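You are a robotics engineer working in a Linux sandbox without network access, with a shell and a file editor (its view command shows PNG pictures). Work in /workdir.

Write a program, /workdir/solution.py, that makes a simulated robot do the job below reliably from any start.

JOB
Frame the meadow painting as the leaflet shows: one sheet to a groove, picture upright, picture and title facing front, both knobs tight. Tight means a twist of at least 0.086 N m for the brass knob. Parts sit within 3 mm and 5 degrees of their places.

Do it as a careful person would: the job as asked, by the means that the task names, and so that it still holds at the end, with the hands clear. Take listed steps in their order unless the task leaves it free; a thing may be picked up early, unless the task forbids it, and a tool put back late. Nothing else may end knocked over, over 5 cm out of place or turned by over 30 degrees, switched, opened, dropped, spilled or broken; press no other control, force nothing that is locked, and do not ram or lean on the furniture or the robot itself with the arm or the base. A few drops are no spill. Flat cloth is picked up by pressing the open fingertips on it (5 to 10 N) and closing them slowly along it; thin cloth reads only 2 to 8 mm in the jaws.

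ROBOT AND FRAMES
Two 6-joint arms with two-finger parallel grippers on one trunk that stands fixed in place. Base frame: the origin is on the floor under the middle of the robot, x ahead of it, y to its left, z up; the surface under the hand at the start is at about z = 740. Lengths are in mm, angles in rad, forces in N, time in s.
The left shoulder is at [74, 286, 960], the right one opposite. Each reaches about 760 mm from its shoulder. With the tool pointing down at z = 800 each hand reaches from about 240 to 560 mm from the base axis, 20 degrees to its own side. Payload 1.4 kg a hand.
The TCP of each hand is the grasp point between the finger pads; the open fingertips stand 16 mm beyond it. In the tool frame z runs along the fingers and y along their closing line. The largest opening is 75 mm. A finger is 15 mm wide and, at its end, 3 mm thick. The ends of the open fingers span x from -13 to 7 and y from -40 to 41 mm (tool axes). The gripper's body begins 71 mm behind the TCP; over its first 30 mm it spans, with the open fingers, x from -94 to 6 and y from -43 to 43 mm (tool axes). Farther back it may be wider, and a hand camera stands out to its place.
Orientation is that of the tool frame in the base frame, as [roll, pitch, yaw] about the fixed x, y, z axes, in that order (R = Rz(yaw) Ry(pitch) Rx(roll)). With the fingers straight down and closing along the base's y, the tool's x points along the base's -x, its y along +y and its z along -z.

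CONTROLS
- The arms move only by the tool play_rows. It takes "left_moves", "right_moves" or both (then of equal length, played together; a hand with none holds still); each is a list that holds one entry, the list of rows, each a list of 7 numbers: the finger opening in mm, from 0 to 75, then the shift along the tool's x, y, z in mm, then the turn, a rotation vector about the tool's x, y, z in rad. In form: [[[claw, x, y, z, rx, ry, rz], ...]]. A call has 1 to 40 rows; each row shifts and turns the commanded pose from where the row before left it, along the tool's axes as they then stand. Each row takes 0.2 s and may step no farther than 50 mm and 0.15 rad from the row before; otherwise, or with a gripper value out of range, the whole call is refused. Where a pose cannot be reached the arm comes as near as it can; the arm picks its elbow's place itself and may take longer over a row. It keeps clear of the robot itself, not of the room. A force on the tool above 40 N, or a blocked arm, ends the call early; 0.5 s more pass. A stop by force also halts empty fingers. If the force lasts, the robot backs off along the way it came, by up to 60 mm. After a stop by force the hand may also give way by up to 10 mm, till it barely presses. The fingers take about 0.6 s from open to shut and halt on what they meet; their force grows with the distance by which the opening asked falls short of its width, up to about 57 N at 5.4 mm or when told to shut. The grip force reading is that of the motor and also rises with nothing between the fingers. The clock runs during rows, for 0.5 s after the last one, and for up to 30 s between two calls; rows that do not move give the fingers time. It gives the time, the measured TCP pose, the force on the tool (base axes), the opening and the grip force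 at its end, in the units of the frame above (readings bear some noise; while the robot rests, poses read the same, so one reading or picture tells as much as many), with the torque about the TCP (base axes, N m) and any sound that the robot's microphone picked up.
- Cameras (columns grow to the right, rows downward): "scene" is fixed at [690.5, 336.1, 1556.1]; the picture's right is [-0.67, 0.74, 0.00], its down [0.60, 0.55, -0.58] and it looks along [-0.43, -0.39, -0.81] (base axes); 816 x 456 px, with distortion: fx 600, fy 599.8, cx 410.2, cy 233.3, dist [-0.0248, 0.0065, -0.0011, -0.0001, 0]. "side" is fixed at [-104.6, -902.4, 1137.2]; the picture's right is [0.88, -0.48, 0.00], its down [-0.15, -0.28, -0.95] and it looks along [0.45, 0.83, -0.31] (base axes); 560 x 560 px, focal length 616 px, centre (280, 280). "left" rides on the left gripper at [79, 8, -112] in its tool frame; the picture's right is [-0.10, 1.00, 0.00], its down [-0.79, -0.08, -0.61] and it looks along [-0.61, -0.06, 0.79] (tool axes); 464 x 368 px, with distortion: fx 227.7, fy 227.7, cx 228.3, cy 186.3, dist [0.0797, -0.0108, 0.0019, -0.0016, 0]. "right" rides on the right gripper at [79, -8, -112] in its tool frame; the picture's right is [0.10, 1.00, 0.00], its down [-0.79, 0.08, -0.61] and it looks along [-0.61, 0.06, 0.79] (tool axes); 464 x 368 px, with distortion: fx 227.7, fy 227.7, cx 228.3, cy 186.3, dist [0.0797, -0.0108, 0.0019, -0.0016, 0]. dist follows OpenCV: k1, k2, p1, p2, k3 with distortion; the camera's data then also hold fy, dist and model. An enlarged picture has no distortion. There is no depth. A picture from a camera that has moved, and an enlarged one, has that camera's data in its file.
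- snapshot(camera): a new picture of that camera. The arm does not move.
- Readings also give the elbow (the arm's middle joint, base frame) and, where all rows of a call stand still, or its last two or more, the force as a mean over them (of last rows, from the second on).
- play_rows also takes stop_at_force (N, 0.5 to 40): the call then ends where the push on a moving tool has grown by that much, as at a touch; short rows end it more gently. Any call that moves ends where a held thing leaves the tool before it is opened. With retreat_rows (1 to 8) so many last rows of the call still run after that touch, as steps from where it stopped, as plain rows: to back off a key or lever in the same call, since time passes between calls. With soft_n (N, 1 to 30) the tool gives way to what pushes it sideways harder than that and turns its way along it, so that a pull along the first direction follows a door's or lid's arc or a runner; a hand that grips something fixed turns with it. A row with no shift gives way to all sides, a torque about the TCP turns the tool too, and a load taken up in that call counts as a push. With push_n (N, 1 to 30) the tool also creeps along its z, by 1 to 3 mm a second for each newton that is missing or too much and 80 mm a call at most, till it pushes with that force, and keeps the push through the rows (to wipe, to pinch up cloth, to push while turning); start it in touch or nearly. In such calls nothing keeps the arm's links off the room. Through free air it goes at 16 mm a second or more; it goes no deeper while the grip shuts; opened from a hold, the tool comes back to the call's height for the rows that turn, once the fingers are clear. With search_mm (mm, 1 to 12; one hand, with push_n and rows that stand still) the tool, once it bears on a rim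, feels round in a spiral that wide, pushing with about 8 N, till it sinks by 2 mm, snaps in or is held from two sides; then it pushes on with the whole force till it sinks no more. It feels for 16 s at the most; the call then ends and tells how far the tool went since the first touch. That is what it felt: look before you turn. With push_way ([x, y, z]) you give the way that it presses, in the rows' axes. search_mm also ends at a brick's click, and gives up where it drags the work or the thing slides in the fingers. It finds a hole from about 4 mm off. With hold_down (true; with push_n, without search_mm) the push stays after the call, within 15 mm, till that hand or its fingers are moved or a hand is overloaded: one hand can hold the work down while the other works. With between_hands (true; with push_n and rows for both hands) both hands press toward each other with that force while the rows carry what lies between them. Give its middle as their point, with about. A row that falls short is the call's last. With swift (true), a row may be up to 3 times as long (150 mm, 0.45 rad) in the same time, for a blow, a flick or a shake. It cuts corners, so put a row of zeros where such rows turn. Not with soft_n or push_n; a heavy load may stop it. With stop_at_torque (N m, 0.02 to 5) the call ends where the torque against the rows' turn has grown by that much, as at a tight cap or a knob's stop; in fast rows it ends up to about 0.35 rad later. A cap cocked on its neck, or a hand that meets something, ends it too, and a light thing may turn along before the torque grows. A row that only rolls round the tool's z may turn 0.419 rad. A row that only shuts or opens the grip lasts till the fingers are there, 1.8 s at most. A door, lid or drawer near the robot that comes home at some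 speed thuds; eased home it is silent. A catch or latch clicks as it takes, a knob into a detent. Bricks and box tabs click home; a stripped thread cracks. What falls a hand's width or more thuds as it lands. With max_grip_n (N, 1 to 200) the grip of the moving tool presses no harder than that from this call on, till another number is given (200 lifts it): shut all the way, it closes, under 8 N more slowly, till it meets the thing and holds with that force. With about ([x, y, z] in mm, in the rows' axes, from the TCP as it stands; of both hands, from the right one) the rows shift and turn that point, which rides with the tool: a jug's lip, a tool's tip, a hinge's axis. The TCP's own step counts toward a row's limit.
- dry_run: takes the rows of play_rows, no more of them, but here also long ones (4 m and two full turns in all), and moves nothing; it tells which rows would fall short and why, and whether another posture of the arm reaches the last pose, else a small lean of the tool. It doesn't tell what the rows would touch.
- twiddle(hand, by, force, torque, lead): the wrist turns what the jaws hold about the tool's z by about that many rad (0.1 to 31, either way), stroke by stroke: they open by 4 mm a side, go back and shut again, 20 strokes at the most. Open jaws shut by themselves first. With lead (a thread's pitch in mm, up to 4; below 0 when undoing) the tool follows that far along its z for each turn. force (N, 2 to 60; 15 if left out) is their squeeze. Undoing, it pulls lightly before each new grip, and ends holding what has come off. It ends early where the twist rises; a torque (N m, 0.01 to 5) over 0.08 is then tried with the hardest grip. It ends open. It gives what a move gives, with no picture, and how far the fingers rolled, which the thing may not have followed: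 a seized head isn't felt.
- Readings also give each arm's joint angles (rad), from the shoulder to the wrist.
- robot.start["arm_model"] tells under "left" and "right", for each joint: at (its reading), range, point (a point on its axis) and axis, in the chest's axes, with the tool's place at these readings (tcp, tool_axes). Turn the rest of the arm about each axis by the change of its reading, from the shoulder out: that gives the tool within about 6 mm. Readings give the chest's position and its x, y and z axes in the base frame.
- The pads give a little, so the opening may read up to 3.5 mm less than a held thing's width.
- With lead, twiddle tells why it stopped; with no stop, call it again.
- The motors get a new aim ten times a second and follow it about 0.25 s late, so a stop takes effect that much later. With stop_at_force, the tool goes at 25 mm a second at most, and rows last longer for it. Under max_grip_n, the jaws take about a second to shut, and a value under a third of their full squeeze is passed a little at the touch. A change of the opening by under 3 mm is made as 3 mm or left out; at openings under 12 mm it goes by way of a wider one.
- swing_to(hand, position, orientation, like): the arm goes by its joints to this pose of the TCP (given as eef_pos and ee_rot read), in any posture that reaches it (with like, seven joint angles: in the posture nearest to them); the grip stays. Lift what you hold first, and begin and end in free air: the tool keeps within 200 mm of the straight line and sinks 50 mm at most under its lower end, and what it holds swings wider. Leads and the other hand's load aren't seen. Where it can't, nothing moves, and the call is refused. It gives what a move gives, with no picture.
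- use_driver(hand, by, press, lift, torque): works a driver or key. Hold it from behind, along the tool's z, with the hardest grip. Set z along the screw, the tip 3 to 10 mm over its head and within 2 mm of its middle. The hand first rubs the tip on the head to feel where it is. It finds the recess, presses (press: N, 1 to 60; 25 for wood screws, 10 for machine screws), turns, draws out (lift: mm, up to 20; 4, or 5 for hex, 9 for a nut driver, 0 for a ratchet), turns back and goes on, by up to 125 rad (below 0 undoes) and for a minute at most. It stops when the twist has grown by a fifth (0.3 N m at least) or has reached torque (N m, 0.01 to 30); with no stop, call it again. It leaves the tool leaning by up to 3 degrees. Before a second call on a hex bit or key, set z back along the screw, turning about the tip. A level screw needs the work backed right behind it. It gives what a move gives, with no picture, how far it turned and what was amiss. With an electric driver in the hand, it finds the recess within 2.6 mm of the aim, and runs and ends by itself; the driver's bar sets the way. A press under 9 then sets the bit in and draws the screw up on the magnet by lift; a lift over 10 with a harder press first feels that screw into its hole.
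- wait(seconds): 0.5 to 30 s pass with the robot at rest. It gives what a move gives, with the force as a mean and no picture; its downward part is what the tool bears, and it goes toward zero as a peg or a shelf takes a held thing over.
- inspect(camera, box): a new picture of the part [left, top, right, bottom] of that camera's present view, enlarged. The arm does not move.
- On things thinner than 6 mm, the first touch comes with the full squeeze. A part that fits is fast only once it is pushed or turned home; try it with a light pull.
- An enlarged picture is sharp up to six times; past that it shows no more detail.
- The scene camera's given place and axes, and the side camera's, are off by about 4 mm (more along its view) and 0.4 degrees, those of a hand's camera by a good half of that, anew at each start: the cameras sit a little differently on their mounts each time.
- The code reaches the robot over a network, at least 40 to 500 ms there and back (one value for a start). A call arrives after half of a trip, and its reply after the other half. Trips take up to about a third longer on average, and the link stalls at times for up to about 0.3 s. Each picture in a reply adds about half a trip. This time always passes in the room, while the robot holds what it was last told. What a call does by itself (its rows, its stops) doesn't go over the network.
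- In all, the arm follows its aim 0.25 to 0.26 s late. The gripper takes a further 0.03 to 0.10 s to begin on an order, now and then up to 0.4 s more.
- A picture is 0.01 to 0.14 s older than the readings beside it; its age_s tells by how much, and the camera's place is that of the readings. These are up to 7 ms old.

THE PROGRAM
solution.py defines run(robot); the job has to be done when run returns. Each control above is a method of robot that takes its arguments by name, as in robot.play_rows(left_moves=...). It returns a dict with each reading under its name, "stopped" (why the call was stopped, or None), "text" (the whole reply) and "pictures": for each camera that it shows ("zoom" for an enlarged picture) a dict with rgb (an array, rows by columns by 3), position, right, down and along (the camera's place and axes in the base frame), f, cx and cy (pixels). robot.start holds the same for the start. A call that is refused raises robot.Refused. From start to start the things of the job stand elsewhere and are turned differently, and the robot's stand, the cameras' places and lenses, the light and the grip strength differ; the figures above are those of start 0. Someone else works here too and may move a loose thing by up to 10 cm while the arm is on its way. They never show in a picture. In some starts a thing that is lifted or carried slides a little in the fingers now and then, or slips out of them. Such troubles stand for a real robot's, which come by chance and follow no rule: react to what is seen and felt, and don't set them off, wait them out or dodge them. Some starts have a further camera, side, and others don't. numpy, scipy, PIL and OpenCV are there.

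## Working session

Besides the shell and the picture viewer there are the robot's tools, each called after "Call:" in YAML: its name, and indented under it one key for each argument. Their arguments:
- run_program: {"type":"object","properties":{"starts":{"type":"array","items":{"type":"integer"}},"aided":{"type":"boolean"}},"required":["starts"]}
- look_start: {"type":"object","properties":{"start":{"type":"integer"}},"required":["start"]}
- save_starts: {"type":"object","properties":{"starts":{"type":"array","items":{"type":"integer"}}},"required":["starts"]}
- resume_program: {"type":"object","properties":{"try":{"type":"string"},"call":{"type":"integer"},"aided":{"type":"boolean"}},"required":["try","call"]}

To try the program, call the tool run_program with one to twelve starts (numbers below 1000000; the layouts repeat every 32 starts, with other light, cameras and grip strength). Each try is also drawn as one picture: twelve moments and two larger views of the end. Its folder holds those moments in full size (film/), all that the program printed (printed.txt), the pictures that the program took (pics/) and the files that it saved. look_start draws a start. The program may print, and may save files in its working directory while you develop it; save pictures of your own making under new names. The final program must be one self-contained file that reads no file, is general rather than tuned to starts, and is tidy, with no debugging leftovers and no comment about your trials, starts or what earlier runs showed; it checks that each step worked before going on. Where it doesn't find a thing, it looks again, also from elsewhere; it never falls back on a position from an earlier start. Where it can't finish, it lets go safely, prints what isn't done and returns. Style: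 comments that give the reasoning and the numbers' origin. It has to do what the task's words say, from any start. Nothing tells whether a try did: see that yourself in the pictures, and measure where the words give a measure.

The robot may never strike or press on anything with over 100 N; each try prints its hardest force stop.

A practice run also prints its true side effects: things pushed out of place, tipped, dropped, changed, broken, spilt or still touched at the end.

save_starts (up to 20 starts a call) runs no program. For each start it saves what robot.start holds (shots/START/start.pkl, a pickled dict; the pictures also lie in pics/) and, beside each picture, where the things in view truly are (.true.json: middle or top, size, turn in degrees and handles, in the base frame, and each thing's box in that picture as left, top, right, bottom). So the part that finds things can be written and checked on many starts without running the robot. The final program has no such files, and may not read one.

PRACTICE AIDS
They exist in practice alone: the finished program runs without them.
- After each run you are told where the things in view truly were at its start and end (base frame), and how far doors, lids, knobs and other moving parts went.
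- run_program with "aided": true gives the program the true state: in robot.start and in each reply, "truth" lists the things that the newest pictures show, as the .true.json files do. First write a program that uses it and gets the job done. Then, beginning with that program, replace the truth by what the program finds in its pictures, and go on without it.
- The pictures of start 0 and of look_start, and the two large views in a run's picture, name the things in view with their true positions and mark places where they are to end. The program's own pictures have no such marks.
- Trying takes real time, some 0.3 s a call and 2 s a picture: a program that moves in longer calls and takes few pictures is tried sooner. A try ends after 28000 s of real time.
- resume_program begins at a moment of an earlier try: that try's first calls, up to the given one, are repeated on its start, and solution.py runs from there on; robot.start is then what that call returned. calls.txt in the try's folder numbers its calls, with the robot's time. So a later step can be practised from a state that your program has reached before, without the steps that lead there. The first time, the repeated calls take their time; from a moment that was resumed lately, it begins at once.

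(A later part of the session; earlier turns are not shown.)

Call:
run_program:
  starts: [2,3,4,12,13,15,16,51]
  aided: true

```text
start 2: the program crashed; ended at 1 s after 2 calls; force stops 0; side effects: none; picture: runs/025_start2/film.png
truly, at the start (base frame, mm): frame foot middle [491.0, -113.0, 751.0], turned -81.0 degrees; frame upright middle [503.0, -297.0, 845.0], turned -89.0 degrees; frame upright middle [504.0, -367.0, 845.0], turned -89.0 degrees; bottom rail middle [592.0, -189.0, 755.0], turned -83.0 degrees; top rail middle [385.0, -432.0, 771.0], turned -89.0 degrees; title block middle [309.0, -135.0, 752.0], turned -70.0 degrees; clear pane middle [428.0, 235.0, 823.0], turned -78.0 degrees; window mount middle [452.0, 97.0, 823.0], turned -78.0 degrees; meadow painting middle [528.0, 256.0, 823.0], turned -78.0 degrees; backing board middle [556.0, 119.0, 823.0], turned -78.0 degrees; brass knob middle [378.0, -282.0, 772.0], turned -89.0 degrees; brass knob middle [379.0, -327.0, 772.0], turned -89.0 degrees; sheet rack middle [490.0, 177.0, 755.0], turned -78.0 degrees; frame parts board middle [442.0, -386.0, 750.0], turned -89.0 degrees
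truly, at the end (base frame, mm): frame foot middle [491.0, -113.0, 751.0], turned -81.0 degrees; frame upright middle [503.0, -297.0, 845.0], turned -89.0 degrees; frame upright middle [504.0, -367.0, 845.0], turned -89.0 degrees; bottom rail middle [592.0, -189.0, 755.0], turned -83.0 degrees; top rail middle [385.0, -432.0, 771.0], turned -89.0 degrees; title block middle [309.0, -135.0, 752.0], turned -70.0 degrees; clear pane middle [428.0, 235.0, 823.0], turned -78.0 degrees; window mount middle [452.0, 97.0, 823.0], turned -78.0 degrees; meadow painting middle [528.0, 256.0, 823.0], turned -78.0 degrees; backing board middle [556.0, 119.0, 823.0], turned -78.0 degrees; brass knob middle [378.0, -282.0, 772.0], turned -89.0 degrees; brass knob middle [379.0, -327.0, 772.0], turned -89.0 degrees; sheet rack middle [490.0, 177.0, 755.0], turned -78.0 degrees; frame parts board middle [442.0, -386.0, 750.0], turned -89.0 degrees
Traceback (most recent call last):
  File "solution.py", line 2382, in run
    else: dev_main(R)
          ~~~~~~~~^^^
  File "solution.py", line 2393, in dev_main
    W.explore()
    ~~~~~~~~~^^
  File "solution.py", line 1608, in explore
    self.park(arm)
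    ~~~~~~~~~^^^^^
  File "solution.py", line 2282, in new
    if before: before(self,*a,**k)
               ~~~~~~^^^^^^^^^^^^^
  File "solution.py", line 2320, in <lambda>
    hook(Fitter,_n,before=(lambda n:lambda s,*a,**k:log(n,*[brief(x) for x in (*a,*k.values())],f'c{_LOG[2]}'))(_n))
                                                    ~~~^^^^^^^^^^^^^^^^^^^^^^^^^^^^^^^^^^^^^^^^^^^^^^^^^^^^^^^
  File "solution.py", line 2271, in log
    print(*[f'{x:.2f}' if isinstance(x,float) else x for x in a],file=_LOG[0],flush=True)
    ~~~~~^^^^^^^^^^^^^^^^^^^^^^^^^^^^^^^^^^^^^^^^^^^^^^^^^^^^^^^^^^^^^^^^^^^^^^^^^^^^^^^^
TypeError: print() got an unexpected keyword argument 'file'

During handling of the above exception, another exception occurred:

Traceback (most recent call last):
  File "solution.py", line 2383, in run
    except Exception as e: log('FAILED',*traceback.format_exc().split('\n')[-9:]);builtins.print('crash',repr(e)[:150])
                           ~~~^^^^^^^^^^^^^^^^^^^^^^^^^^^^^^^^^^^^^^^^^^^^^^^^^^^
  File "solution.py", line 2271, in log
    print(*[f'{x:.2f}' if isinstance(x,float) else x for x in a],file=_LOG[0],flush=True)
    ~~~~~^^^^^^^^^^^^^^^^^^^^^^^^^^^^^^^^^^^^^^^^^^^^^^^^^^^^^^^^^^^^^^^^^^^^^^^^^^^^^^^^
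TypeError: print() got an unexpected keyword argument 'file'

start 3: the program crashed; ended at 0 s after 2 calls; force stops 0; side effects: none; picture: runs/025_start3/film.png
truly, at the start (base frame, mm): frame foot middle [512.0, -26.0, 751.0], turned -82.0 degrees; frame upright middle [534.0, -208.0, 845.0], turned -93.0 degrees; frame upright middle [530.0, -278.0, 845.0], turned -93.0 degrees; bottom rail middle [584.0, -392.0, 760.0], turned -55.0 degrees; top rail middle [407.0, -335.0, 771.0], turned -93.0 degrees; title block middle [305.0, -262.0, 752.0], turned 10.0 degrees; clear pane middle [419.0, 316.0, 823.0], turned -88.0 degrees; window mount middle [421.0, 176.0, 823.0], turned -88.0 degrees; meadow painting middle [522.0, 320.0, 823.0], turned -88.0 degrees; backing board middle [527.0, 180.0, 823.0], turned -88.0 degrees; brass knob middle [411.0, -185.0, 772.0], turned -93.0 degrees; brass knob middle [409.0, -230.0, 772.0], turned -93.0 degrees; sheet rack middle [471.0, 248.0, 755.0], turned -88.0 degrees; frame parts board middle [468.0, -293.0, 750.0], turned -93.0 degrees
truly, at the end (base frame, mm): frame foot middle [512.0, -26.0, 751.0], turned -82.0 degrees; frame upright middle [534.0, -208.0, 845.0], turned -93.0 degrees; frame upright middle [530.0, -278.0, 845.0], turned -93.0 degrees; bottom rail middle [584.0, -392.0, 760.0], turned -55.0 degrees; top rail middle [407.0, -335.0, 771.0], turned -93.0 degrees; title block middle [305.0, -262.0, 752.0], turned 10.0 degrees; clear pane middle [419.0, 316.0, 823.0], turned -88.0 degrees; window mount middle [421.0, 176.0, 823.0], turned -88.0 degrees; meadow painting middle [522.0, 320.0, 823.0], turned -88.0 degrees; backing board middle [527.0, 180.0, 823.0],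 turned -88.0 degrees; brass knob middle [411.0, -185.0, 772.0], turned -93.0 degrees; brass knob middle [409.0, -230.0, 772.0], turned -93.0 degrees; sheet rack middle [471.0, 248.0, 755.0], turned -88.0 degrees; frame parts board middle [468.0, -293.0, 750.0], turned -93.0 degrees
Traceback (most recent call last):
  File "solution.py", line 2382, in run
    else: dev_main(R)
          ~~~~~~~~^^^
  File "solution.py", line 2393, in dev_main
    W.explore()
    ~~~~~~~~~^^
  File "solution.py", line 1608, in explore
    self.park(arm)
    ~~~~~~~~~^^^^^
  File "solution.py", line 2282, in new
    if before: before(self,*a,**k)
               ~~~~~~^^^^^^^^^^^^^
  File "solution.py", line 2320, in <lambda>
    hook(Fitter,_n,before=(lambda n:lambda s,*a,**k:log(n,*[brief(x) for x in (*a,*k.values())],f'c{_LOG[2]}'))(_n))
                                                    ~~~^^^^^^^^^^^^^^^^^^^^^^^^^^^^^^^^^^^^^^^^^^^^^^^^^^^^^^^
  File "solution.py", line 2271, in log
    print(*[f'{x:.2f}' if isinstance(x,float) else x for x in a],file=_LOG[0],flush=True)
    ~~~~~^^^^^^^^^^^^^^^^^^^^^^^^^^^^^^^^^^^^^^^^^^^^^^^^^^^^^^^^^^^^^^^^^^^^^^^^^^^^^^^^
TypeError: print() got an unexpected keyword argument 'file'

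During handling of the above exception, another exception occurred:

Traceback (most recent call last):
  File "solution.py", line 2383, in run
    except Exception as e: log('FAILED',*traceback.format_exc().split('\n')[-9:]);builtins.print('crash',repr(e)[:150])
                           ~~~^^^^^^^^^^^^^^^^^^^^^^^^^^^^^^^^^^^^^^^^^^^^^^^^^^^
  File "solution.py", line 2271, in log
    print(*[f'{x:.2f}' if isinstance(x,float) else x for x in a],file=_LOG[0],flush=True)
    ~~~~~^^^^^^^^^^^^^^^^^^^^^^^^^^^^^^^^^^^^^^^^^^^^^^^^^^^^^^^^^^^^^^^^^^^^^^^^^^^^^^^^
TypeError: print() got an unexpected keyword argument 'file'

start 4: the program crashed; ended at 1 s after 2 calls; force stops 0; side effects: none; picture: runs/025_start4/film.png
truly, at the start (base frame, mm): frame foot middle [459.0, 77.0, 751.0], turned -94.0 degrees; frame upright middle [482.0, -96.0, 845.0], turned -82.0 degrees; frame upright middle [492.0, -166.0, 845.0], turned -82.0 degrees; bottom rail middle [582.0, -221.0, 756.0], turned 127.0 degrees; top rail middle [382.0, -245.0, 771.0], turned -82.0 degrees; title block middle [549.0, 79.0, 752.0], turned -105.0 degrees; clear pane middle [345.0, 417.0, 823.0], turned -82.0 degrees; window mount middle [360.0, 278.0, 823.0], turned -82.0 degrees; meadow painting middle [446.0, 431.0, 823.0], turned -82.0 degrees; backing board middle [465.0, 292.0, 823.0], turned -82.0 degrees; brass knob middle [357.0, -97.0, 772.0], turned -82.0 degrees; brass knob middle [363.0, -142.0, 772.0], turned -82.0 degrees; sheet rack middle [403.0, 354.0, 755.0], turned -82.0 degrees; frame parts board middle [433.0, -192.0, 750.0], turned -82.0 degrees; frame leaflet middle [678.0, 80.0, 873.0], turned -90.0 degrees
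truly, at the end (base frame, mm): frame foot middle [459.0, 77.0, 751.0], turned -94.0 degrees; frame upright middle [482.0, -96.0, 845.0], turned -82.0 degrees; frame upright middle [492.0, -166.0, 845.0], turned -82.0 degrees; bottom rail middle [582.0, -221.0, 756.0], turned 127.0 degrees; top rail middle [382.0, -245.0, 771.0], turned -82.0 degrees; title block middle [549.0, 79.0, 752.0], turned -105.0 degrees; clear pane middle [345.0, 417.0, 823.0], turned -82.0 degrees; window mount middle [360.0, 278.0, 823.0], turned -82.0 degrees; meadow painting middle [446.0, 431.0, 823.0], turned -82.0 degrees; backing board middle [465.0, 292.0, 823.0], turned -82.0 degrees; brass knob middle [357.0, -97.0, 772.0], turned -82.0 degrees; brass knob middle [363.0, -142.0, 772.0], turned -82.0 degrees; sheet rack middle [403.0, 354.0, 755.0], turned -82.0 degrees; frame parts board middle [433.0, -192.0, 750.0], turned -82.0 degrees; frame leaflet middle [678.0, 80.0, 873.0], turned -90.0 degrees
Traceback (most recent call last):
  File "solution.py", line 2382, in run
    else: dev_main(R)
          ~~~~~~~~^^^
  File "solution.py", line 2393, in dev_main
    W.explore()
    ~~~~~~~~~^^
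  File "solution.py", line 1608, in explore
    self.park(arm)
    ~~~~~~~~~^^^^^
  File "solution.py", line 2282, in new
    if before: before(self,*a,**k)
               ~~~~~~^^^^^^^^^^^^^
  File "solution.py", line 2320, in <lambda>
    hook(Fitter,_n,before=(lambda n:lambda s,*a,**k:log(n,*[brief(x) for x in (*a,*k.values())],f'c{_LOG[2]}'))(_n))
                                                    ~~~^^^^^^^^^^^^^^^^^^^^^^^^^^^^^^^^^^^^^^^^^^^^^^^^^^^^^^^
  File "solution.py", line 2271, in log
    print(*[f'{x:.2f}' if isinstance(x,float) else x for x in a],file=_LOG[0],flush=True)
    ~~~~~^^^^^^^^^^^^^^^^^^^^^^^^^^^^^^^^^^^^^^^^^^^^^^^^^^^^^^^^^^^^^^^^^^^^^^^^^^^^^^^^
TypeError: print() got an unexpected keyword argument 'file'

During handling of the above exception, another exception occurred:

Traceback (most recent call last):
  File "solution.py", line 2383, in run
    except Exception as e: log('FAILED',*traceback.format_exc().split('\n')[-9:]);builtins.print('crash',repr(e)[:150])
                           ~~~^^^^^^^^^^^^^^^^^^^^^^^^^^^^^^^^^^^^^^^^^^^^^^^^^^^
  File "solution.py", line 2271, in log
    print(*[f'{x:.2f}' if isinstance(x,float) else x for x in a],file=_LOG[0],flush=True)
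    ~~~~~^^^^^^^^^^^^^^^^^^^^^^^^^^^^^^^^^^^^^^^^^^^^^^^^^^^^^^^^^^^^^^^^^^^^^^^^^^^^^^^^
TypeError: print() got an unexpected keyword argument 'file'

start 12: the program crashed; ended at 0 s after 2 calls; force stops 0; side effects: none; picture: runs/025_start12/film.png
truly, at the start (base frame, mm): frame foot middle [379.0, -122.0, 751.0], turned -93.0 degrees; frame upright middle [451.0, -348.0, 845.0], turned -88.0 degrees; frame upright middle [453.0, -418.0, 845.0], turned -88.0 degrees; bottom rail middle [439.0, -501.0, 766.0], turned -88.0 degrees; top rail middle [335.0, -485.0, 771.0], turned -88.0 degrees; title block middle [239.0, -191.0, 752.0], turned -178.0 degrees; clear pane middle [302.0, 218.0, 823.0], turned -97.0 degrees; window mount middle [281.0, 80.0, 823.0], turned -97.0 degrees; meadow painting middle [404.0, 206.0, 823.0], turned -97.0 degrees; backing board middle [387.0, 67.0, 823.0], turned -97.0 degrees; brass knob middle [326.0, -335.0, 772.0], turned -88.0 degrees; brass knob middle [328.0, -380.0, 772.0], turned -88.0 degrees; sheet rack middle [342.0, 143.0, 755.0], turned -97.0 degrees; frame parts board middle [392.0, -438.0, 750.0], turned -88.0 degrees; frame leaflet middle [627.0, -142.0, 873.0], turned -97.0 degrees
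truly, at the end (base frame, mm): frame foot middle [379.0, -122.0, 751.0], turned -93.0 degrees; frame upright middle [451.0, -348.0, 845.0], turned -88.0 degrees; frame upright middle [453.0, -418.0, 845.0], turned -88.0 degrees; bottom rail middle [439.0, -501.0, 766.0], turned -88.0 degrees; top rail middle [335.0, -485.0, 771.0], turned -88.0 degrees; title block middle [239.0, -191.0, 752.0], turned -178.0 degrees; clear pane middle [302.0, 218.0, 823.0], turned -97.0 degrees; window mount middle [281.0, 80.0, 823.0], turned -97.0 degrees; meadow painting middle [404.0, 206.0, 823.0], turned -97.0 degrees; backing board middle [387.0, 67.0, 823.0], turned -97.0 degrees; brass knob middle [326.0, -335.0, 772.0], turned -88.0 degrees; brass knob middle [328.0, -380.0, 772.0], turned -88.0 degrees; sheet rack middle [342.0, 143.0, 755.0], turned -97.0 degrees; frame parts board middle [392.0, -438.0, 750.0], turned -88.0 degrees; frame leaflet middle [627.0, -142.0, 873.0], turned -97.0 degrees
Traceback (most recent call last):
  File "solution.py", line 2382, in run
    else: dev_main(R)
          ~~~~~~~~^^^
  File "solution.py", line 2393, in dev_main
    W.explore()
    ~~~~~~~~~^^
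  File "solution.py", line 1608, in explore
    self.park(arm)
    ~~~~~~~~~^^^^^
  File "solution.py", line 2282, in new
    if before: before(self,*a,**k)
               ~~~~~~^^^^^^^^^^^^^
  File "solution.py", line 2320, in <lambda>
    hook(Fitter,_n,before=(lambda n:lambda s,*a,**k:log(n,*[brief(x) for x in (*a,*k.values())],f'c{_LOG[2]}'))(_n))
                                                    ~~~^^^^^^^^^^^^^^^^^^^^^^^^^^^^^^^^^^^^^^^^^^^^^^^^^^^^^^^
  File "solution.py", line 2271, in log
    print(*[f'{x:.2f}' if isinstance(x,float) else x for x in a],file=_LOG[0],flush=True)
    ~~~~~^^^^^^^^^^^^^^^^^^^^^^^^^^^^^^^^^^^^^^^^^^^^^^^^^^^^^^^^^^^^^^^^^^^^^^^^^^^^^^^^
TypeError: print() got an unexpected keyword argument 'file'

During handling of the above exception, another exception occurred:

Traceback (most recent call last):
  File "solution.py", line 2383, in run
    except Exception as e: log('FAILED',*traceback.format_exc().split('\n')[-9:]);builtins.print('crash',repr(e)[:150])
                           ~~~^^^^^^^^^^^^^^^^^^^^^^^^^^^^^^^^^^^^^^^^^^^^^^^^^^^
  File "solution.py", line 2271, in log
    print(*[f'{x:.2f}' if isinstance(x,float) else x for x in a],file=_LOG[0],flush=True)
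    ~~~~~^^^^^^^^^^^^^^^^^^^^^^^^^^^^^^^^^^^^^^^^^^^^^^^^^^^^^^^^^^^^^^^^^^^^^^^^^^^^^^^^
TypeError: print() got an unexpected keyword argument 'file'

start 13: the program crashed; ended at 1 s after 2 calls; force stops 0; side effects: none; picture: runs/025_start13/film.png
truly, at the start (base frame, mm): frame foot middle [447.0, -16.0, 751.0], turned -81.0 degrees; frame upright middle [467.0, -234.0, 845.0], turned -88.0 degrees; frame upright middle [469.0, -304.0, 845.0], turned -88.0 degrees; bottom rail middle [529.0, -451.0, 754.0], turned -114.0 degrees; top rail middle [351.0, -371.0, 771.0], turned -88.0 degrees; title block middle [294.0, -136.0, 752.0], turned 170.0 degrees; clear pane middle [390.0, 327.0, 823.0], turned -96.0 degrees; window mount middle [372.0, 188.0, 823.0], turned -96.0 degrees; meadow painting middle [492.0, 316.0, 823.0], turned -96.0 degrees; backing board middle [477.0, 177.0, 823.0], turned -96.0 degrees; brass knob middle [342.0, -221.0, 772.0], turned -88.0 degrees; brass knob middle [344.0, -266.0, 772.0], turned -88.0 degrees; sheet rack middle [431.0, 252.0, 755.0], turned -96.0 degrees; frame parts board middle [407.0, -324.0, 750.0], turned -88.0 degrees; frame leaflet middle [675.0, -40.0, 873.0], turned -88.0 degrees
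truly, at the end (base frame, mm): frame foot middle [447.0, -16.0, 751.0], turned -81.0 degrees; frame upright middle [467.0, -234.0, 845.0], turned -88.0 degrees; frame upright middle [469.0, -304.0, 845.0], turned -88.0 degrees; bottom rail middle [529.0, -451.0, 754.0], turned -114.0 degrees; top rail middle [351.0, -371.0, 771.0], turned -88.0 degrees; title block middle [294.0, -136.0, 752.0], turned 170.0 degrees; clear pane middle [390.0, 327.0, 823.0], turned -96.0 degrees; window mount middle [372.0, 188.0, 823.0], turned -96.0 degrees; meadow painting middle [492.0, 316.0, 823.0], turned -96.0 degrees; backing board middle [477.0, 177.0, 823.0], turned -96.0 degrees; brass knob middle [342.0, -221.0, 772.0], turned -88.0 degrees; brass knob middle [344.0, -266.0, 772.0], turned -88.0 degrees; sheet rack middle [431.0, 252.0, 755.0], turned -96.0 degrees; frame parts board middle [407.0, -324.0, 750.0], turned -88.0 degrees; frame leaflet middle [675.0, -40.0, 873.0], turned -88.0 degrees
Traceback (most recent call last):
  File "solution.py", line 2382, in run
    else: dev_main(R)
          ~~~~~~~~^^^
  File "solution.py", line 2393, in dev_main
    W.explore()
    ~~~~~~~~~^^
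  File "solution.py", line 1608, in explore
    self.park(arm)
    ~~~~~~~~~^^^^^
  File "solution.py", line 2282, in new
    if before: before(self,*a,**k)
               ~~~~~~^^^^^^^^^^^^^
  File "solution.py", line 2320, in <lambda>
    hook(Fitter,_n,before=(lambda n:lambda s,*a,**k:log(n,*[brief(x) for x in (*a,*k.values())],f'c{_LOG[2]}'))(_n))
                                                    ~~~^^^^^^^^^^^^^^^^^^^^^^^^^^^^^^^^^^^^^^^^^^^^^^^^^^^^^^^
  File "solution.py", line 2271, in log
    print(*[f'{x:.2f}' if isinstance(x,float) else x for x in a],file=_LOG[0],flush=True)
    ~~~~~^^^^^^^^^^^^^^^^^^^^^^^^^^^^^^^^^^^^^^^^^^^^^^^^^^^^^^^^^^^^^^^^^^^^^^^^^^^^^^^^
TypeError: print() got an unexpected keyword argument 'file'

During handling of the above exception, another exception occurred:

Traceback (most recent call last):
  File "solution.py", line 2383, in run
    except Exception as e: log('FAILED',*traceback.format_exc().split('\n')[-9:]);builtins.print('crash',repr(e)[:150])
                           ~~~^^^^^^^^^^^^^^^^^^^^^^^^^^^^^^^^^^^^^^^^^^^^^^^^^^^
  File "solution.py", line 2271, in log
    print(*[f'{x:.2f}' if isinstance(x,float) else x for x in a],file=_LOG[0],flush=True)
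    ~~~~~^^^^^^^^^^^^^^^^^^^^^^^^^^^^^^^^^^^^^^^^^^^^^^^^^^^^^^^^^^^^^^^^^^^^^^^^^^^^^^^^
TypeError: print() got an unexpected keyword argument 'file'

start 15: the program crashed; ended at 1 s after 2 calls; force stops 0; side effects: none; picture: runs/025_start15/film.png
truly, at the start (base frame, mm): frame foot middle [445.0, -140.0, 751.0], turned -90.0 degrees; frame upright middle [505.0, -336.0, 845.0], turned -102.0 degrees; frame upright middle [490.0, -404.0, 845.0], turned -102.0 degrees; bottom rail middle [337.0, -230.0, 759.0], turned 117.0 degrees; top rail middle [359.0, -441.0, 771.0], turned -102.0 degrees; title block middle [282.0, -53.0, 752.0], turned 73.0 degrees; clear pane middle [378.0, 185.0, 823.0], turned -78.0 degrees; window mount middle [404.0, 48.0, 823.0], turned -78.0 degrees; meadow painting middle [478.0, 207.0, 823.0], turned -78.0 degrees; backing board middle [508.0, 70.0, 823.0], turned -78.0 degrees; brass knob middle [387.0, -293.0, 772.0], turned -102.0 degrees; brass knob middle [377.0, -337.0, 772.0], turned -102.0 degrees; sheet rack middle [441.0, 127.0, 755.0], turned -78.0 degrees; frame parts board middle [426.0, -409.0, 750.0], turned -102.0 degrees; frame leaflet middle [690.0, -144.0, 873.0], turned -85.0 degrees
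truly, at the end (base frame, mm): frame foot middle [445.0, -140.0, 751.0], turned -90.0 degrees; frame upright middle [505.0, -336.0, 845.0], turned -102.0 degrees; frame upright middle [490.0, -404.0, 845.0], turned -102.0 degrees; bottom rail middle [337.0, -230.0, 759.0], turned 117.0 degrees; top rail middle [359.0, -441.0, 771.0], turned -102.0 degrees; title block middle [282.0, -53.0, 752.0], turned 73.0 degrees; clear pane middle [378.0, 185.0, 823.0], turned -78.0 degrees; window mount middle [404.0, 48.0, 823.0], turned -78.0 degrees; meadow painting middle [478.0, 207.0, 823.0], turned -78.0 degrees; backing board middle [508.0, 70.0, 823.0], turned -78.0 degrees; brass knob middle [387.0, -293.0, 772.0], turned -102.0 degrees; brass knob middle [377.0, -337.0, 772.0], turned -102.0 degrees; sheet rack middle [441.0, 127.0, 755.0], turned -78.0 degrees; frame parts board middle [426.0, -409.0, 750.0], turned -102.0 degrees; frame leaflet middle [690.0, -144.0, 873.0], turned -85.0 degrees
Traceback (most recent call last):
  File "solution.py", line 2382, in run
    else: dev_main(R)
          ~~~~~~~~^^^
  File "solution.py", line 2393, in dev_main
    W.explore()
    ~~~~~~~~~^^
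  File "solution.py", line 1608, in explore
    self.park(arm)
    ~~~~~~~~~^^^^^
  File "solution.py", line 2282, in new
    if before: before(self,*a,**k)
               ~~~~~~^^^^^^^^^^^^^
  File "solution.py", line 2320, in <lambda>
    hook(Fitter,_n,before=(lambda n:lambda s,*a,**k:log(n,*[brief(x) for x in (*a,*k.values())],f'c{_LOG[2]}'))(_n))
                                                    ~~~^^^^^^^^^^^^^^^^^^^^^^^^^^^^^^^^^^^^^^^^^^^^^^^^^^^^^^^
  File "solution.py", line 2271, in log
    print(*[f'{x:.2f}' if isinstance(x,float) else x for x in a],file=_LOG[0],flush=True)
    ~~~~~^^^^^^^^^^^^^^^^^^^^^^^^^^^^^^^^^^^^^^^^^^^^^^^^^^^^^^^^^^^^^^^^^^^^^^^^^^^^^^^^
TypeError: print() got an unexpected keyword argument 'file'

During handling of the above exception, another exception occurred:

Traceback (most recent call last):
  File "solution.py", line 2383, in run
    except Exception as e: log('FAILED',*traceback.format_exc().split('\n')[-9:]);builtins.print('crash',repr(e)[:150])
                           ~~~^^^^^^^^^^^^^^^^^^^^^^^^^^^^^^^^^^^^^^^^^^^^^^^^^^^
  File "solution.py", line 2271, in log
    print(*[f'{x:.2f}' if isinstance(x,float) else x for x in a],file=_LOG[0],flush=True)
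    ~~~~~^^^^^^^^^^^^^^^^^^^^^^^^^^^^^^^^^^^^^^^^^^^^^^^^^^^^^^^^^^^^^^^^^^^^^^^^^^^^^^^^
TypeError: print() got an unexpected keyword argument 'file'

start 16: the program crashed; ended at 1 s after 2 calls; force stops 0; side effects: none; picture: runs/025_start16/film.png
truly, at the start (base frame, mm): frame foot middle [545.0, -140.0, 751.0], turned -90.0 degrees; frame upright middle [562.0, -340.0, 845.0], turned -84.0 degrees; frame upright middle [569.0, -410.0, 845.0], turned -84.0 degrees; bottom rail middle [367.0, -324.0, 755.0], turned 75.0 degrees; top rail middle [456.0, -485.0, 771.0], turned -84.0 degrees; title block middle [528.0, -265.0, 752.0], turned -6.0 degrees; clear pane middle [453.0, 193.0, 823.0], turned -79.0 degrees; window mount middle [477.0, 55.0, 823.0], turned -79.0 degrees; meadow painting middle [554.0, 213.0, 823.0], turned -79.0 degrees; backing board middle [581.0, 76.0, 823.0], turned -79.0 degrees; brass knob middle [437.0, -336.0, 772.0], turned -84.0 degrees; brass knob middle [441.0, -380.0, 772.0], turned -84.0 degrees; sheet rack middle [515.0, 134.0, 755.0], turned -79.0 degrees; frame parts board middle [509.0, -434.0, 750.0], turned -84.0 degrees
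truly, at the end (base frame, mm): frame foot middle [545.0, -140.0, 751.0], turned -90.0 degrees; frame upright middle [562.0, -340.0, 845.0], turned -84.0 degrees; frame upright middle [569.0, -410.0, 845.0], turned -84.0 degrees; bottom rail middle [367.0, -324.0, 755.0], turned 75.0 degrees; top rail middle [456.0, -485.0, 771.0], turned -84.0 degrees; title block middle [528.0, -265.0, 752.0], turned -6.0 degrees; clear pane middle [453.0, 193.0, 823.0], turned -79.0 degrees; window mount middle [477.0, 55.0, 823.0], turned -79.0 degrees; meadow painting middle [554.0, 213.0, 823.0], turned -79.0 degrees; backing board middle [581.0, 76.0, 823.0], turned -79.0 degrees; brass knob middle [437.0, -336.0, 772.0], turned -84.0 degrees; brass knob middle [441.0, -380.0, 772.0], turned -84.0 degrees; sheet rack middle [515.0, 134.0, 755.0], turned -79.0 degrees; frame parts board middle [509.0, -434.0, 750.0], turned -84.0 degrees
Traceback (most recent call last):
  File "solution.py", line 2382, in run
    else: dev_main(R)
          ~~~~~~~~^^^
  File "solution.py", line 2393, in dev_main
    W.explore()
    ~~~~~~~~~^^
  File "solution.py", line 1608, in explore
    self.park(arm)
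    ~~~~~~~~~^^^^^
  File "solution.py", line 2282, in new
    if before: before(self,*a,**k)
               ~~~~~~^^^^^^^^^^^^^
  File "solution.py", line 2320, in <lambda>
    hook(Fitter,_n,before=(lambda n:lambda s,*a,**k:log(n,*[brief(x) for x in (*a,*k.values())],f'c{_LOG[2]}'))(_n))
                                                    ~~~^^^^^^^^^^^^^^^^^^^^^^^^^^^^^^^^^^^^^^^^^^^^^^^^^^^^^^^
  File "solution.py", line 2271, in log
    print(*[f'{x:.2f}' if isinstance(x,float) else x for x in a],file=_LOG[0],flush=True)
    ~~~~~^^^^^^^^^^^^^^^^^^^^^^^^^^^^^^^^^^^^^^^^^^^^^^^^^^^^^^^^^^^^^^^^^^^^^^^^^^^^^^^^
TypeError: print() got an unexpected keyword argument 'file'

During handling of the above exception, another exception occurred:

Traceback (most recent call last):
  File "solution.py", line 2383, in run
    except Exception as e: log('FAILED',*traceback.format_exc().split('\n')[-9:]);builtins.print('crash',repr(e)[:150])
                           ~~~^^^^^^^^^^^^^^^^^^^^^^^^^^^^^^^^^^^^^^^^^^^^^^^^^^^
  File "solution.py", line 2271, in log
    print(*[f'{x:.2f}' if isinstance(x,float) else x for x in a],file=_LOG[0],flush=True)
    ~~~~~^^^^^^^^^^^^^^^^^^^^^^^^^^^^^^^^^^^^^^^^^^^^^^^^^^^^^^^^^^^^^^^^^^^^^^^^^^^^^^^^
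TypeError: print() got an unexpected keyword argument 'file'

start 51: the program crashed; ended at 0 s after 2 calls; force stops 0; side effects: none; picture: runs/025_start51/film.png
truly, at the start (base frame, mm): frame foot middle [444.0, -118.0, 751.0], turned -81.0 degrees; frame upright middle [524.0, -352.0, 845.0], turned -102.0 degrees; frame upright middle [509.0, -420.0, 845.0], turned -102.0 degrees; bottom rail middle [318.0, -300.0, 756.0], turned -161.0 degrees; top rail middle [378.0, -456.0, 771.0], turned -102.0 degrees; title block middle [328.0, -65.0, 752.0], turned 81.0 degrees; clear pane middle [400.0, 238.0, 823.0], turned -97.0 degrees; window mount middle [380.0, 100.0, 823.0], turned -97.0 degrees; meadow painting middle [502.0, 226.0, 823.0], turned -97.0 degrees; backing board middle [486.0, 87.0, 823.0], turned -97.0 degrees; brass knob middle [407.0, -308.0, 772.0], turned -102.0 degrees; brass knob middle [397.0, -353.0, 772.0], turned -102.0 degrees; frame parts board middle [445.0, -424.0, 750.0], turned -102.0 degrees; sheet rack middle [441.0, 163.0, 755.0], turned -97.0 degrees
truly, at the end (base frame, mm): frame foot middle [444.0, -118.0, 751.0], turned -81.0 degrees; frame upright middle [524.0, -352.0, 845.0], turned -102.0 degrees; frame upright middle [509.0, -420.0, 845.0], turned -102.0 degrees; bottom rail middle [318.0, -300.0, 756.0], turned -161.0 degrees; top rail middle [378.0, -456.0, 771.0], turned -102.0 degrees; title block middle [328.0, -65.0, 752.0], turned 81.0 degrees; clear pane middle [400.0, 238.0, 823.0], turned -97.0 degrees; window mount middle [380.0, 100.0, 823.0], turned -97.0 degrees; meadow painting middle [502.0, 226.0, 823.0], turned -97.0 degrees; backing board middle [486.0, 87.0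, 823.0], turned -97.0 degrees; brass knob middle [407.0, -308.0, 772.0], turned -102.0 degrees; brass knob middle [397.0, -353.0, 772.0], turned -102.0 degrees; frame parts board middle [445.0, -424.0, 750.0], turned -102.0 degrees; sheet rack middle [441.0, 163.0, 755.0], turned -97.0 degrees
Traceback (most recent call last):
  File "solution.py", line 2382, in run
    else: dev_main(R)
          ~~~~~~~~^^^
  File "solution.py", line 2393, in dev_main
    W.explore()
    ~~~~~~~~~^^
  File "solution.py", line 1608, in explore
    self.park(arm)
    ~~~~~~~~~^^^^^
  File "solution.py", line 2282, in new
    if before: before(self,*a,**k)
               ~~~~~~^^^^^^^^^^^^^
  File "solution.py", line 2320, in <lambda>
    hook(Fitter,_n,before=(lambda n:lambda s,*a,**k:log(n,*[brief(x) for x in (*a,*k.values())],f'c{_LOG[2]}'))(_n))
                                                    ~~~^^^^^^^^^^^^^^^^^^^^^^^^^^^^^^^^^^^^^^^^^^^^^^^^^^^^^^^
  File "solution.py", line 2271, in log
    print(*[f'{x:.2f}' if isinstance(x,float) else x for x in a],file=_LOG[0],flush=True)
    ~~~~~^^^^^^^^^^^^^^^^^^^^^^^^^^^^^^^^^^^^^^^^^^^^^^^^^^^^^^^^^^^^^^^^^^^^^^^^^^^^^^^^
TypeError: print() got an unexpected keyword argument 'file'

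During handling of the above exception, another exception occurred:

Traceback (most recent call last):
  File "solution.py", line 2383, in run
    except Exception as e: log('FAILED',*traceback.format_exc().split('\n')[-9:]);builtins.print('crash',repr(e)[:150])
                           ~~~^^^^^^^^^^^^^^^^^^^^^^^^^^^^^^^^^^^^^^^^^^^^^^^^^^^
  File "solution.py", line 2271, in log
    print(*[f'{x:.2f}' if isinstance(x,float) else x for x in a],file=_LOG[0],flush=True)
    ~~~~~^^^^^^^^^^^^^^^^^^^^^^^^^^^^^^^^^^^^^^^^^^^^^^^^^^^^^^^^^^^^^^^^^^^^^^^^^^^^^^^^
TypeError: print() got an unexpected keyword argument 'file'
```

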